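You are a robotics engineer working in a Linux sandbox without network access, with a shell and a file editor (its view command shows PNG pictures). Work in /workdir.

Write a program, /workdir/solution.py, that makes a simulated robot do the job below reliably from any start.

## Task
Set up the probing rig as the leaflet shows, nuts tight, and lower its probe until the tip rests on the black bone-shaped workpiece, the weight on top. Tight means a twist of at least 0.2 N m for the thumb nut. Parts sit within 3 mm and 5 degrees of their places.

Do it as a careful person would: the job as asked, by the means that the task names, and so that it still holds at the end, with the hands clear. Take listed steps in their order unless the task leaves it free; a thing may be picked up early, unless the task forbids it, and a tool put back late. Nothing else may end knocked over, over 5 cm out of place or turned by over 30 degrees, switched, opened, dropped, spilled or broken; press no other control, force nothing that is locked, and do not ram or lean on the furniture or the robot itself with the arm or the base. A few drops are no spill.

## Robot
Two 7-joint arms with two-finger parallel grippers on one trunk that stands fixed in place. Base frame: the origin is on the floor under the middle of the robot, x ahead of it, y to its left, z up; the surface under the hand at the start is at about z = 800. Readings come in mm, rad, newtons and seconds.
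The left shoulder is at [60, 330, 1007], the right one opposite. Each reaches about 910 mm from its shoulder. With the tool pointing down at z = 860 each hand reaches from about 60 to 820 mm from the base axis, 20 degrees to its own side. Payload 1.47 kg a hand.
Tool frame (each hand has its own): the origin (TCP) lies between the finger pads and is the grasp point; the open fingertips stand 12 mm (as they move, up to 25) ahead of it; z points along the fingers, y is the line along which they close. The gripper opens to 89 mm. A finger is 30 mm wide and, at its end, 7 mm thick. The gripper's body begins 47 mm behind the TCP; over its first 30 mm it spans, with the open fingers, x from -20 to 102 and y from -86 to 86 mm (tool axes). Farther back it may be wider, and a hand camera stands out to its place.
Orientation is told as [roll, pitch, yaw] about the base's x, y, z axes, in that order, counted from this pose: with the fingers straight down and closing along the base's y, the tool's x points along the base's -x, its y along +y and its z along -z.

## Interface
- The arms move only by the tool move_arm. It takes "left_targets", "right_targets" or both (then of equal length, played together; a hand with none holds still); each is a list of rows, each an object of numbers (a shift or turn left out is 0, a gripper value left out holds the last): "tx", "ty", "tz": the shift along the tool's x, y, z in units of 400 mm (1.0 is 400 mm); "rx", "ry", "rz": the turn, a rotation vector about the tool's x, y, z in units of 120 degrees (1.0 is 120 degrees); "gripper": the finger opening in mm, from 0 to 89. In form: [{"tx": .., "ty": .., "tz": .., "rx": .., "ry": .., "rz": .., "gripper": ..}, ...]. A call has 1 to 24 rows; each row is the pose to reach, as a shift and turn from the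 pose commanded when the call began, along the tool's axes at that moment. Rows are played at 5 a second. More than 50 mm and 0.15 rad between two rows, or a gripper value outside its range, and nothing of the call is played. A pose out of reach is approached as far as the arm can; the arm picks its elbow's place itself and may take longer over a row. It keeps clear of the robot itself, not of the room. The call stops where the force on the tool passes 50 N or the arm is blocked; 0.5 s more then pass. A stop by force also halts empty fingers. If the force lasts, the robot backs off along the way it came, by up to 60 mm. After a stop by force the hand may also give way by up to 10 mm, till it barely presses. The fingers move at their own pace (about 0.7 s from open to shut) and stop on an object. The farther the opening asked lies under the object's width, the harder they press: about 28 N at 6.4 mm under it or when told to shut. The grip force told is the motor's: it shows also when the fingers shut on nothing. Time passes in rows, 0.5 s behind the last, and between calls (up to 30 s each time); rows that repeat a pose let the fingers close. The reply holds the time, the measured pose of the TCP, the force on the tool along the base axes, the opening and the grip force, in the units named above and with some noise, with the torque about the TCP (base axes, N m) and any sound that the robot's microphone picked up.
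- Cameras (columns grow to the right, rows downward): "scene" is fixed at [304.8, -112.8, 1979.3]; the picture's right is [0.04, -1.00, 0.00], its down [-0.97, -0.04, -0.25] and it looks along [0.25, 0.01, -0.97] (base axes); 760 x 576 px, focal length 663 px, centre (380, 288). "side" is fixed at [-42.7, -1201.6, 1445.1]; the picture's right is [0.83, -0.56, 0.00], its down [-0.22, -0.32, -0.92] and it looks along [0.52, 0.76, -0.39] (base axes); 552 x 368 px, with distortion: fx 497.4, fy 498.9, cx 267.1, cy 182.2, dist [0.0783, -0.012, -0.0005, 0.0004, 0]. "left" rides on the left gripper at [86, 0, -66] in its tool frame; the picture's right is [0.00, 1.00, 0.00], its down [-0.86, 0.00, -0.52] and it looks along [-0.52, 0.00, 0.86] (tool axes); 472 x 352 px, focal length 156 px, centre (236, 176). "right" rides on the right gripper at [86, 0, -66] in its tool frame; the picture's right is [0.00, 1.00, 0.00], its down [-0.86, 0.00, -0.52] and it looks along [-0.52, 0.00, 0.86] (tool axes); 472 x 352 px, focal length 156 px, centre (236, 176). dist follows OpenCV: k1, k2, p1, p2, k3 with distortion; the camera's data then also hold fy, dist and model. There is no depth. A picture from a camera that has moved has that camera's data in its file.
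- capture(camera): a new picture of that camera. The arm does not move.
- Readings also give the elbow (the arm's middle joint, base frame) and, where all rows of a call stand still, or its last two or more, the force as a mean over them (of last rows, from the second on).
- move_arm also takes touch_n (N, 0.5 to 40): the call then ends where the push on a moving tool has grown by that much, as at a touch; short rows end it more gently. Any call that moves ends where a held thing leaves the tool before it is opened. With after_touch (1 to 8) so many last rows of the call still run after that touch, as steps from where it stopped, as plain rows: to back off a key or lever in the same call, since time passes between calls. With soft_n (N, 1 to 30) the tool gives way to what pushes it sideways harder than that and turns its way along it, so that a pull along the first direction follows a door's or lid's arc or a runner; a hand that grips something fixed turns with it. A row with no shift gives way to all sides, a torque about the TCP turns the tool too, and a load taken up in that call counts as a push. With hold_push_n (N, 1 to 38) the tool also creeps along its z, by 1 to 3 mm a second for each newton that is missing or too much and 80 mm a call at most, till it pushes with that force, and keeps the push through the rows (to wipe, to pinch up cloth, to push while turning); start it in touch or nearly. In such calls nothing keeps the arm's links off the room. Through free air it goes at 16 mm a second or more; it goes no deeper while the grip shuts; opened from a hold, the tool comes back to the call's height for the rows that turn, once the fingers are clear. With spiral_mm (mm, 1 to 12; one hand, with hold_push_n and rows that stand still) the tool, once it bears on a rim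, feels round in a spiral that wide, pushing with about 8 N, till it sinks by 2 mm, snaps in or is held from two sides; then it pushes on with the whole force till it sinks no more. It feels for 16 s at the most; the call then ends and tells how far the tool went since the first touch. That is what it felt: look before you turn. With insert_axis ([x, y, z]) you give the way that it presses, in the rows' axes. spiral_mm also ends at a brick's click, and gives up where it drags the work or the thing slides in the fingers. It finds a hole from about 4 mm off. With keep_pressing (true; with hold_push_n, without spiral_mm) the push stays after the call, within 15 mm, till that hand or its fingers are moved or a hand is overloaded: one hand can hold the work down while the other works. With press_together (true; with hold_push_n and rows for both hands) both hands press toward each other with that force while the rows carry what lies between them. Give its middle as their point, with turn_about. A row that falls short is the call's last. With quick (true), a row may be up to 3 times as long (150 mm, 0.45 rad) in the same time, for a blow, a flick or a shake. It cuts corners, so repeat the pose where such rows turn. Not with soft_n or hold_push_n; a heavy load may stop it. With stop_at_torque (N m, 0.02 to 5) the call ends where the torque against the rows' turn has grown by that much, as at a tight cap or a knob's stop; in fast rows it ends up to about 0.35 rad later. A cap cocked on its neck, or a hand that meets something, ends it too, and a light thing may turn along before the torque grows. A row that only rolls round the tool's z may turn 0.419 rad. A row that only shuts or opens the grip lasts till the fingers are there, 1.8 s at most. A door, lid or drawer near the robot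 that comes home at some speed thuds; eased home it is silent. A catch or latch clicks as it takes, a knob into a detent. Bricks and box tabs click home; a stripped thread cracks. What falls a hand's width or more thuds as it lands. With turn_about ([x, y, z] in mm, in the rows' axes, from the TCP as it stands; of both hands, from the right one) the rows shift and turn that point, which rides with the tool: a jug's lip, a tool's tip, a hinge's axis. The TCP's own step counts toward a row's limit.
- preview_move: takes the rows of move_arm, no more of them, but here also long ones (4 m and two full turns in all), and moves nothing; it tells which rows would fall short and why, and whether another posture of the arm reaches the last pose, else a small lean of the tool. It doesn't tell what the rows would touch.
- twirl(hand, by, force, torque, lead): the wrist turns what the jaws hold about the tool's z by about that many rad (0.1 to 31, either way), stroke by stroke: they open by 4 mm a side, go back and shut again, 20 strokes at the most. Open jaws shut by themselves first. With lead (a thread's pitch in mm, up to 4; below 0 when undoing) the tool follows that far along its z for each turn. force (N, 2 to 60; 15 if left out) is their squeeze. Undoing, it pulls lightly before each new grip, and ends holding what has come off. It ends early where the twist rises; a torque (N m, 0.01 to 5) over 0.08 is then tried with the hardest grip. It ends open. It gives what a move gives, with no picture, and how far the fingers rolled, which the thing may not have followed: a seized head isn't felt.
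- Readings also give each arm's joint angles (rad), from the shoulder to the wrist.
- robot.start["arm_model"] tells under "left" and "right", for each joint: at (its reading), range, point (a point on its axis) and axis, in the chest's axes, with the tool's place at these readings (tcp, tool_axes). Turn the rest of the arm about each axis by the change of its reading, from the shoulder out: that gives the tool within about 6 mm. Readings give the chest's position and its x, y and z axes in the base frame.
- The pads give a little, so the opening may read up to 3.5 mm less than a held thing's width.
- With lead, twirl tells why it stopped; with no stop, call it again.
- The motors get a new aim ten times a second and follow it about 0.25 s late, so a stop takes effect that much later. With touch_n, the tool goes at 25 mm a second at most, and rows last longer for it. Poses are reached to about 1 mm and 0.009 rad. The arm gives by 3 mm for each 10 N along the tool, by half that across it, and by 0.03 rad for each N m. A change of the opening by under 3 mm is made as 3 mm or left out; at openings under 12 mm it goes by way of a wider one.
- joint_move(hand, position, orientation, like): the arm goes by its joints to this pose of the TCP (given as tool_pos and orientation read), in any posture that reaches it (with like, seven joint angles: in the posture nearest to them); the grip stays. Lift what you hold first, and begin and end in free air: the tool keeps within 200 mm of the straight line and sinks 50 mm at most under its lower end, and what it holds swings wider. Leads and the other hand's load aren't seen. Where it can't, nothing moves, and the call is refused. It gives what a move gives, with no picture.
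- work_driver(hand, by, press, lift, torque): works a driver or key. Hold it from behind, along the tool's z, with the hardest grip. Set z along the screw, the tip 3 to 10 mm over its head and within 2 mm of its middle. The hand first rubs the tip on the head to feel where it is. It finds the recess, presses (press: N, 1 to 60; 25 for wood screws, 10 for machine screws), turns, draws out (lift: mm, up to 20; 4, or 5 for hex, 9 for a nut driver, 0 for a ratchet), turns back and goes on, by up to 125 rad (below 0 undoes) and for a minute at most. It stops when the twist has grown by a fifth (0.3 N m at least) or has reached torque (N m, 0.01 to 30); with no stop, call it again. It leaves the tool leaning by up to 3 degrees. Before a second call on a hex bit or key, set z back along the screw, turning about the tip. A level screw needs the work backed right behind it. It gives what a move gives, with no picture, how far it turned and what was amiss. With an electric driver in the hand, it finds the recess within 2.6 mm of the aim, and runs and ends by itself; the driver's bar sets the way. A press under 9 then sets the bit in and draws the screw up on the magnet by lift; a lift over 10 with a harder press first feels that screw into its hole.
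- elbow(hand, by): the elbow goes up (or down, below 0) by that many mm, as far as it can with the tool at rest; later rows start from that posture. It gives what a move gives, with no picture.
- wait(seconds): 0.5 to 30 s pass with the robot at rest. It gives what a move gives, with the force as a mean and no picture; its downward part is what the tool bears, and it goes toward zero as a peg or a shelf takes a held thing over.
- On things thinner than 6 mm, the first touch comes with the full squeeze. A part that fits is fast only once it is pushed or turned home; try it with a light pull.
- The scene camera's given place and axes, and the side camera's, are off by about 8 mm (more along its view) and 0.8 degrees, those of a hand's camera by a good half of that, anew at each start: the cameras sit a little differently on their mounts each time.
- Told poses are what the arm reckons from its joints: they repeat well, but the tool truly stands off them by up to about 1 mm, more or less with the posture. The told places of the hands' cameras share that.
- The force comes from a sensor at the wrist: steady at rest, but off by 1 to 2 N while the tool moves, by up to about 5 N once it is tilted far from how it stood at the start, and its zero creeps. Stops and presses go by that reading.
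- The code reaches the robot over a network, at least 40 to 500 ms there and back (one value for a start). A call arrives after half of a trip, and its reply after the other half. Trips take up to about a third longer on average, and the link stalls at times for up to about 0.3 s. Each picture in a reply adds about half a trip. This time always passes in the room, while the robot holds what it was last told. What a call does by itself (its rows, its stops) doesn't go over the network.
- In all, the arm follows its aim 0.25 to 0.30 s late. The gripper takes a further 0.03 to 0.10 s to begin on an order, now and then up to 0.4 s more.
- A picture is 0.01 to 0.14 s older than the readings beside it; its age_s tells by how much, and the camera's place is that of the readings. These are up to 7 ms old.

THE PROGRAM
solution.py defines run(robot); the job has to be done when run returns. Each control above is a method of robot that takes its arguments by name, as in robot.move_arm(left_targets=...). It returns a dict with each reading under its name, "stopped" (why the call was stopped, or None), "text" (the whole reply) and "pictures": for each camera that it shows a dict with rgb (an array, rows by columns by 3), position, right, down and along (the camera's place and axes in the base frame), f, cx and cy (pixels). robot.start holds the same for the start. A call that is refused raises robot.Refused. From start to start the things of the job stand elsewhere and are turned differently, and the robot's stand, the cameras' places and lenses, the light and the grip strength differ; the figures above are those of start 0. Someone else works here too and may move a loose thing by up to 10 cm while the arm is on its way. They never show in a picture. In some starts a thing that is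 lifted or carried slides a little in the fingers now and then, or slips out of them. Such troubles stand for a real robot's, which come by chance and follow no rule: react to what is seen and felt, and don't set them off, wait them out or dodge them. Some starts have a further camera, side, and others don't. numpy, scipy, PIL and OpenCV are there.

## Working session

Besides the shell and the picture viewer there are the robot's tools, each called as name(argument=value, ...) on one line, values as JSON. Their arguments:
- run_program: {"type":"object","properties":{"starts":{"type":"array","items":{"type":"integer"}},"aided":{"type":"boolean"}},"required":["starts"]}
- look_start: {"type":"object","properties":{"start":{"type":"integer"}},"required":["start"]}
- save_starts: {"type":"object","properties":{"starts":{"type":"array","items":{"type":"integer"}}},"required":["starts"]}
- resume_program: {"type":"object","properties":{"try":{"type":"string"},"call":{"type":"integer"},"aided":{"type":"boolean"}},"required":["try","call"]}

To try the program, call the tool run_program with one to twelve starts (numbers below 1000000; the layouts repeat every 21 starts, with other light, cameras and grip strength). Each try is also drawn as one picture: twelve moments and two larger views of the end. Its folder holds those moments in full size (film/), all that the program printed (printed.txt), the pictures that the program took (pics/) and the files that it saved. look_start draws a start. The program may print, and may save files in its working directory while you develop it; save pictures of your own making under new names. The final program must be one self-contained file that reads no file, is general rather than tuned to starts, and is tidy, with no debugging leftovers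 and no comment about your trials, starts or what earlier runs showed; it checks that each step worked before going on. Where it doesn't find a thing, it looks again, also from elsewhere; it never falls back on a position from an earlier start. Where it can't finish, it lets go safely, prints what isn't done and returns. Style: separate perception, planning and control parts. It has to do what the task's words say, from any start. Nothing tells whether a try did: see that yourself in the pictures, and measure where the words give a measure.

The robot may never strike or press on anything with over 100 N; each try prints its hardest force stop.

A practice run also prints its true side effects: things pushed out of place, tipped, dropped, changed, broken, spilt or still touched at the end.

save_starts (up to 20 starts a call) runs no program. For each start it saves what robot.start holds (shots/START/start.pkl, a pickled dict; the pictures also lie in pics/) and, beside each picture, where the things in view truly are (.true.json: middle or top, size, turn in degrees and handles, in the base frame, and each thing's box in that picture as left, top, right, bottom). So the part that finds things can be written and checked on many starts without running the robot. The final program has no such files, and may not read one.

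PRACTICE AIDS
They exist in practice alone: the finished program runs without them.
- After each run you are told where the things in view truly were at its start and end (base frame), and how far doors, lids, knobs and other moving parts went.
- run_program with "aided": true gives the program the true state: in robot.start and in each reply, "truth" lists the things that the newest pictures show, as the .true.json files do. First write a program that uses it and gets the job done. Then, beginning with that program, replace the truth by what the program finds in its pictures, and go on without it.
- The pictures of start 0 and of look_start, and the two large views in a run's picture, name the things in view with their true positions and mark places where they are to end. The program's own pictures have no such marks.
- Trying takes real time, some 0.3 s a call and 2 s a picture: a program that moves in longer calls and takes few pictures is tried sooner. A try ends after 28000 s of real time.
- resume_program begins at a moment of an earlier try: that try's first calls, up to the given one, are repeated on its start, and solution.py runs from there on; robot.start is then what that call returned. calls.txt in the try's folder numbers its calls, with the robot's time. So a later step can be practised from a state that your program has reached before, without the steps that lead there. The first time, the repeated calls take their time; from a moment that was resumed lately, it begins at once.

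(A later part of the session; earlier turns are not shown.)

View /workdir/pics/a.png

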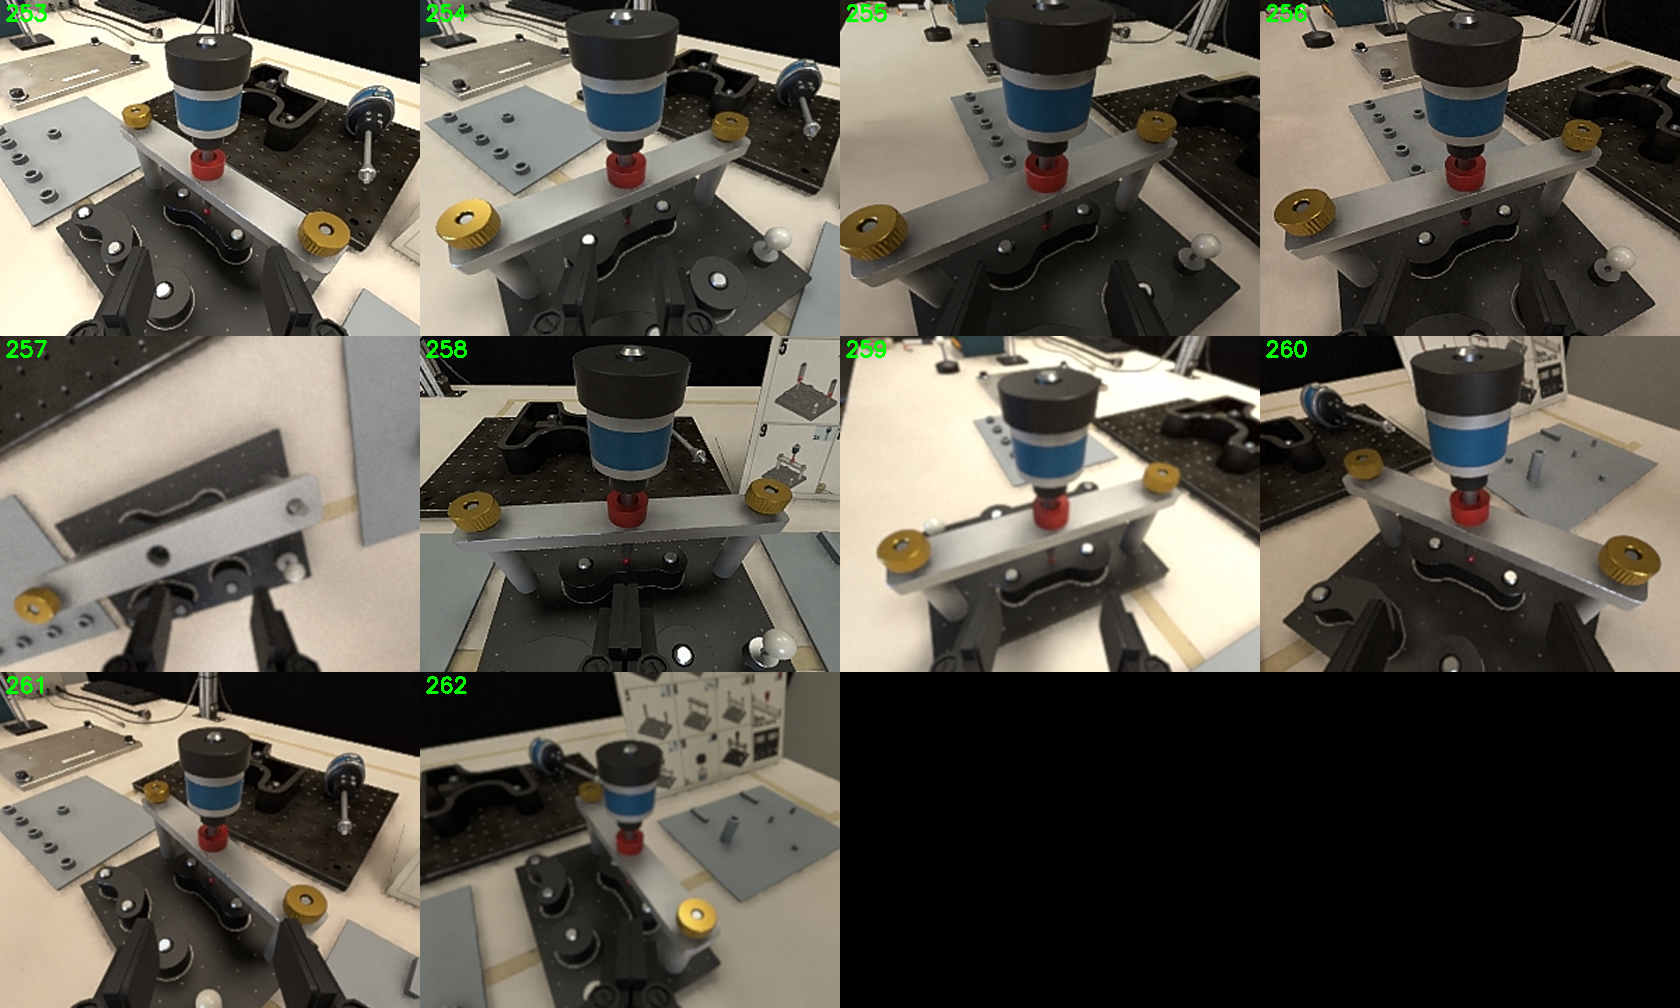

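View /workdir/pics/b.png

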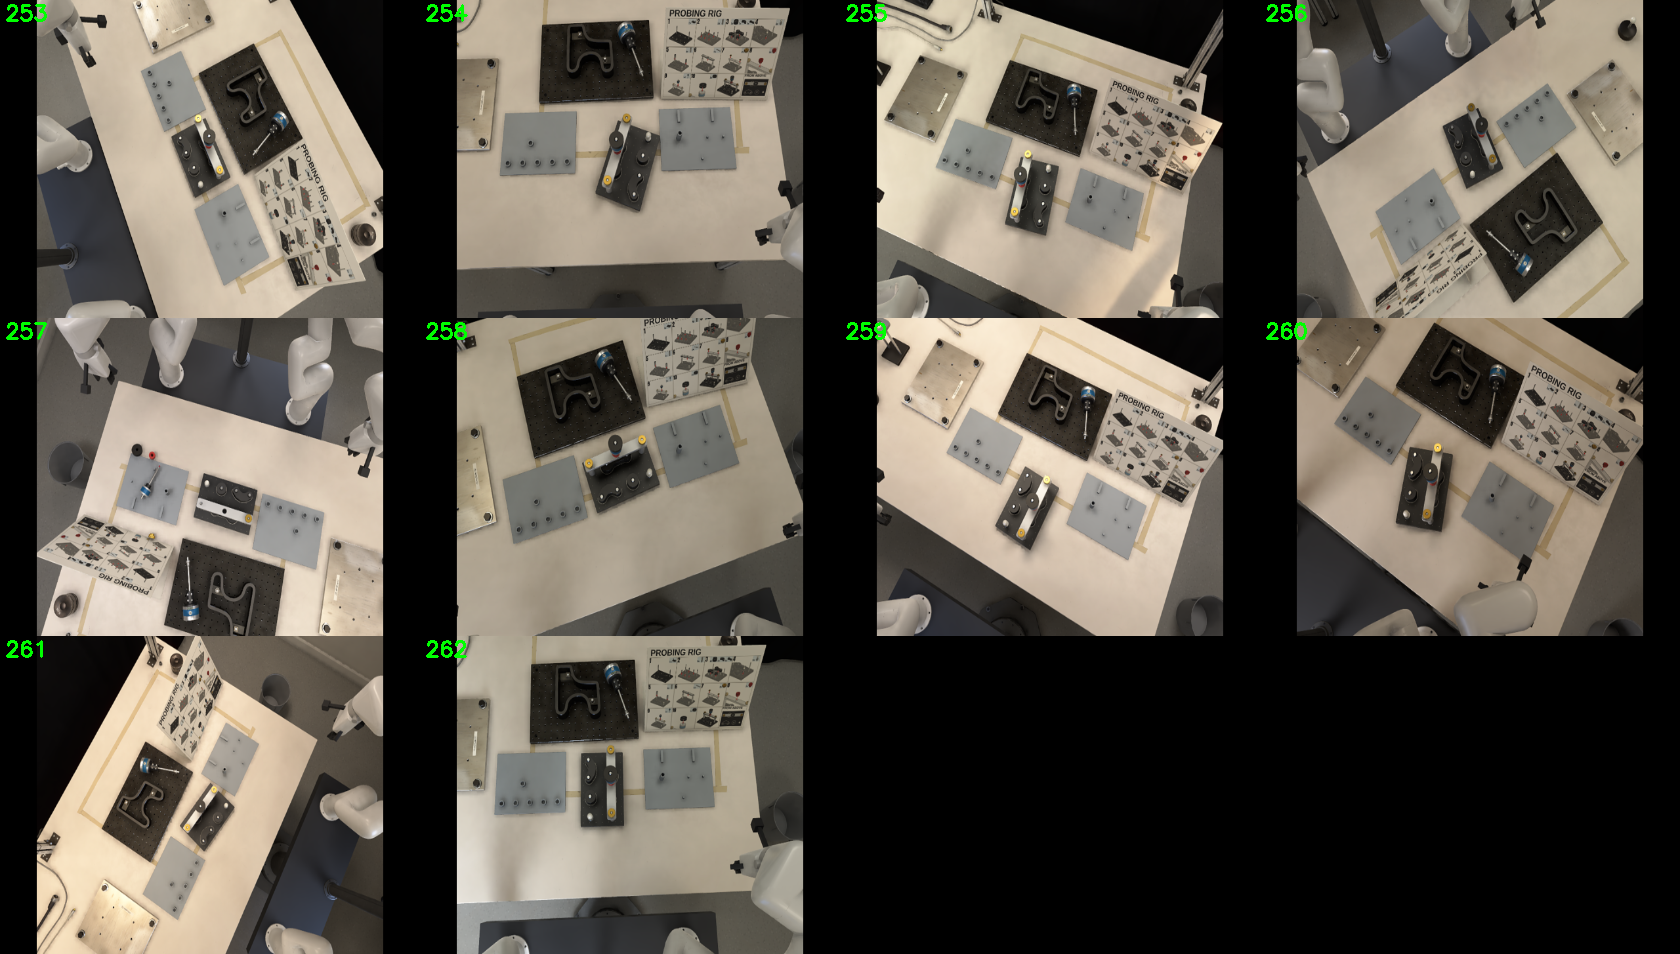

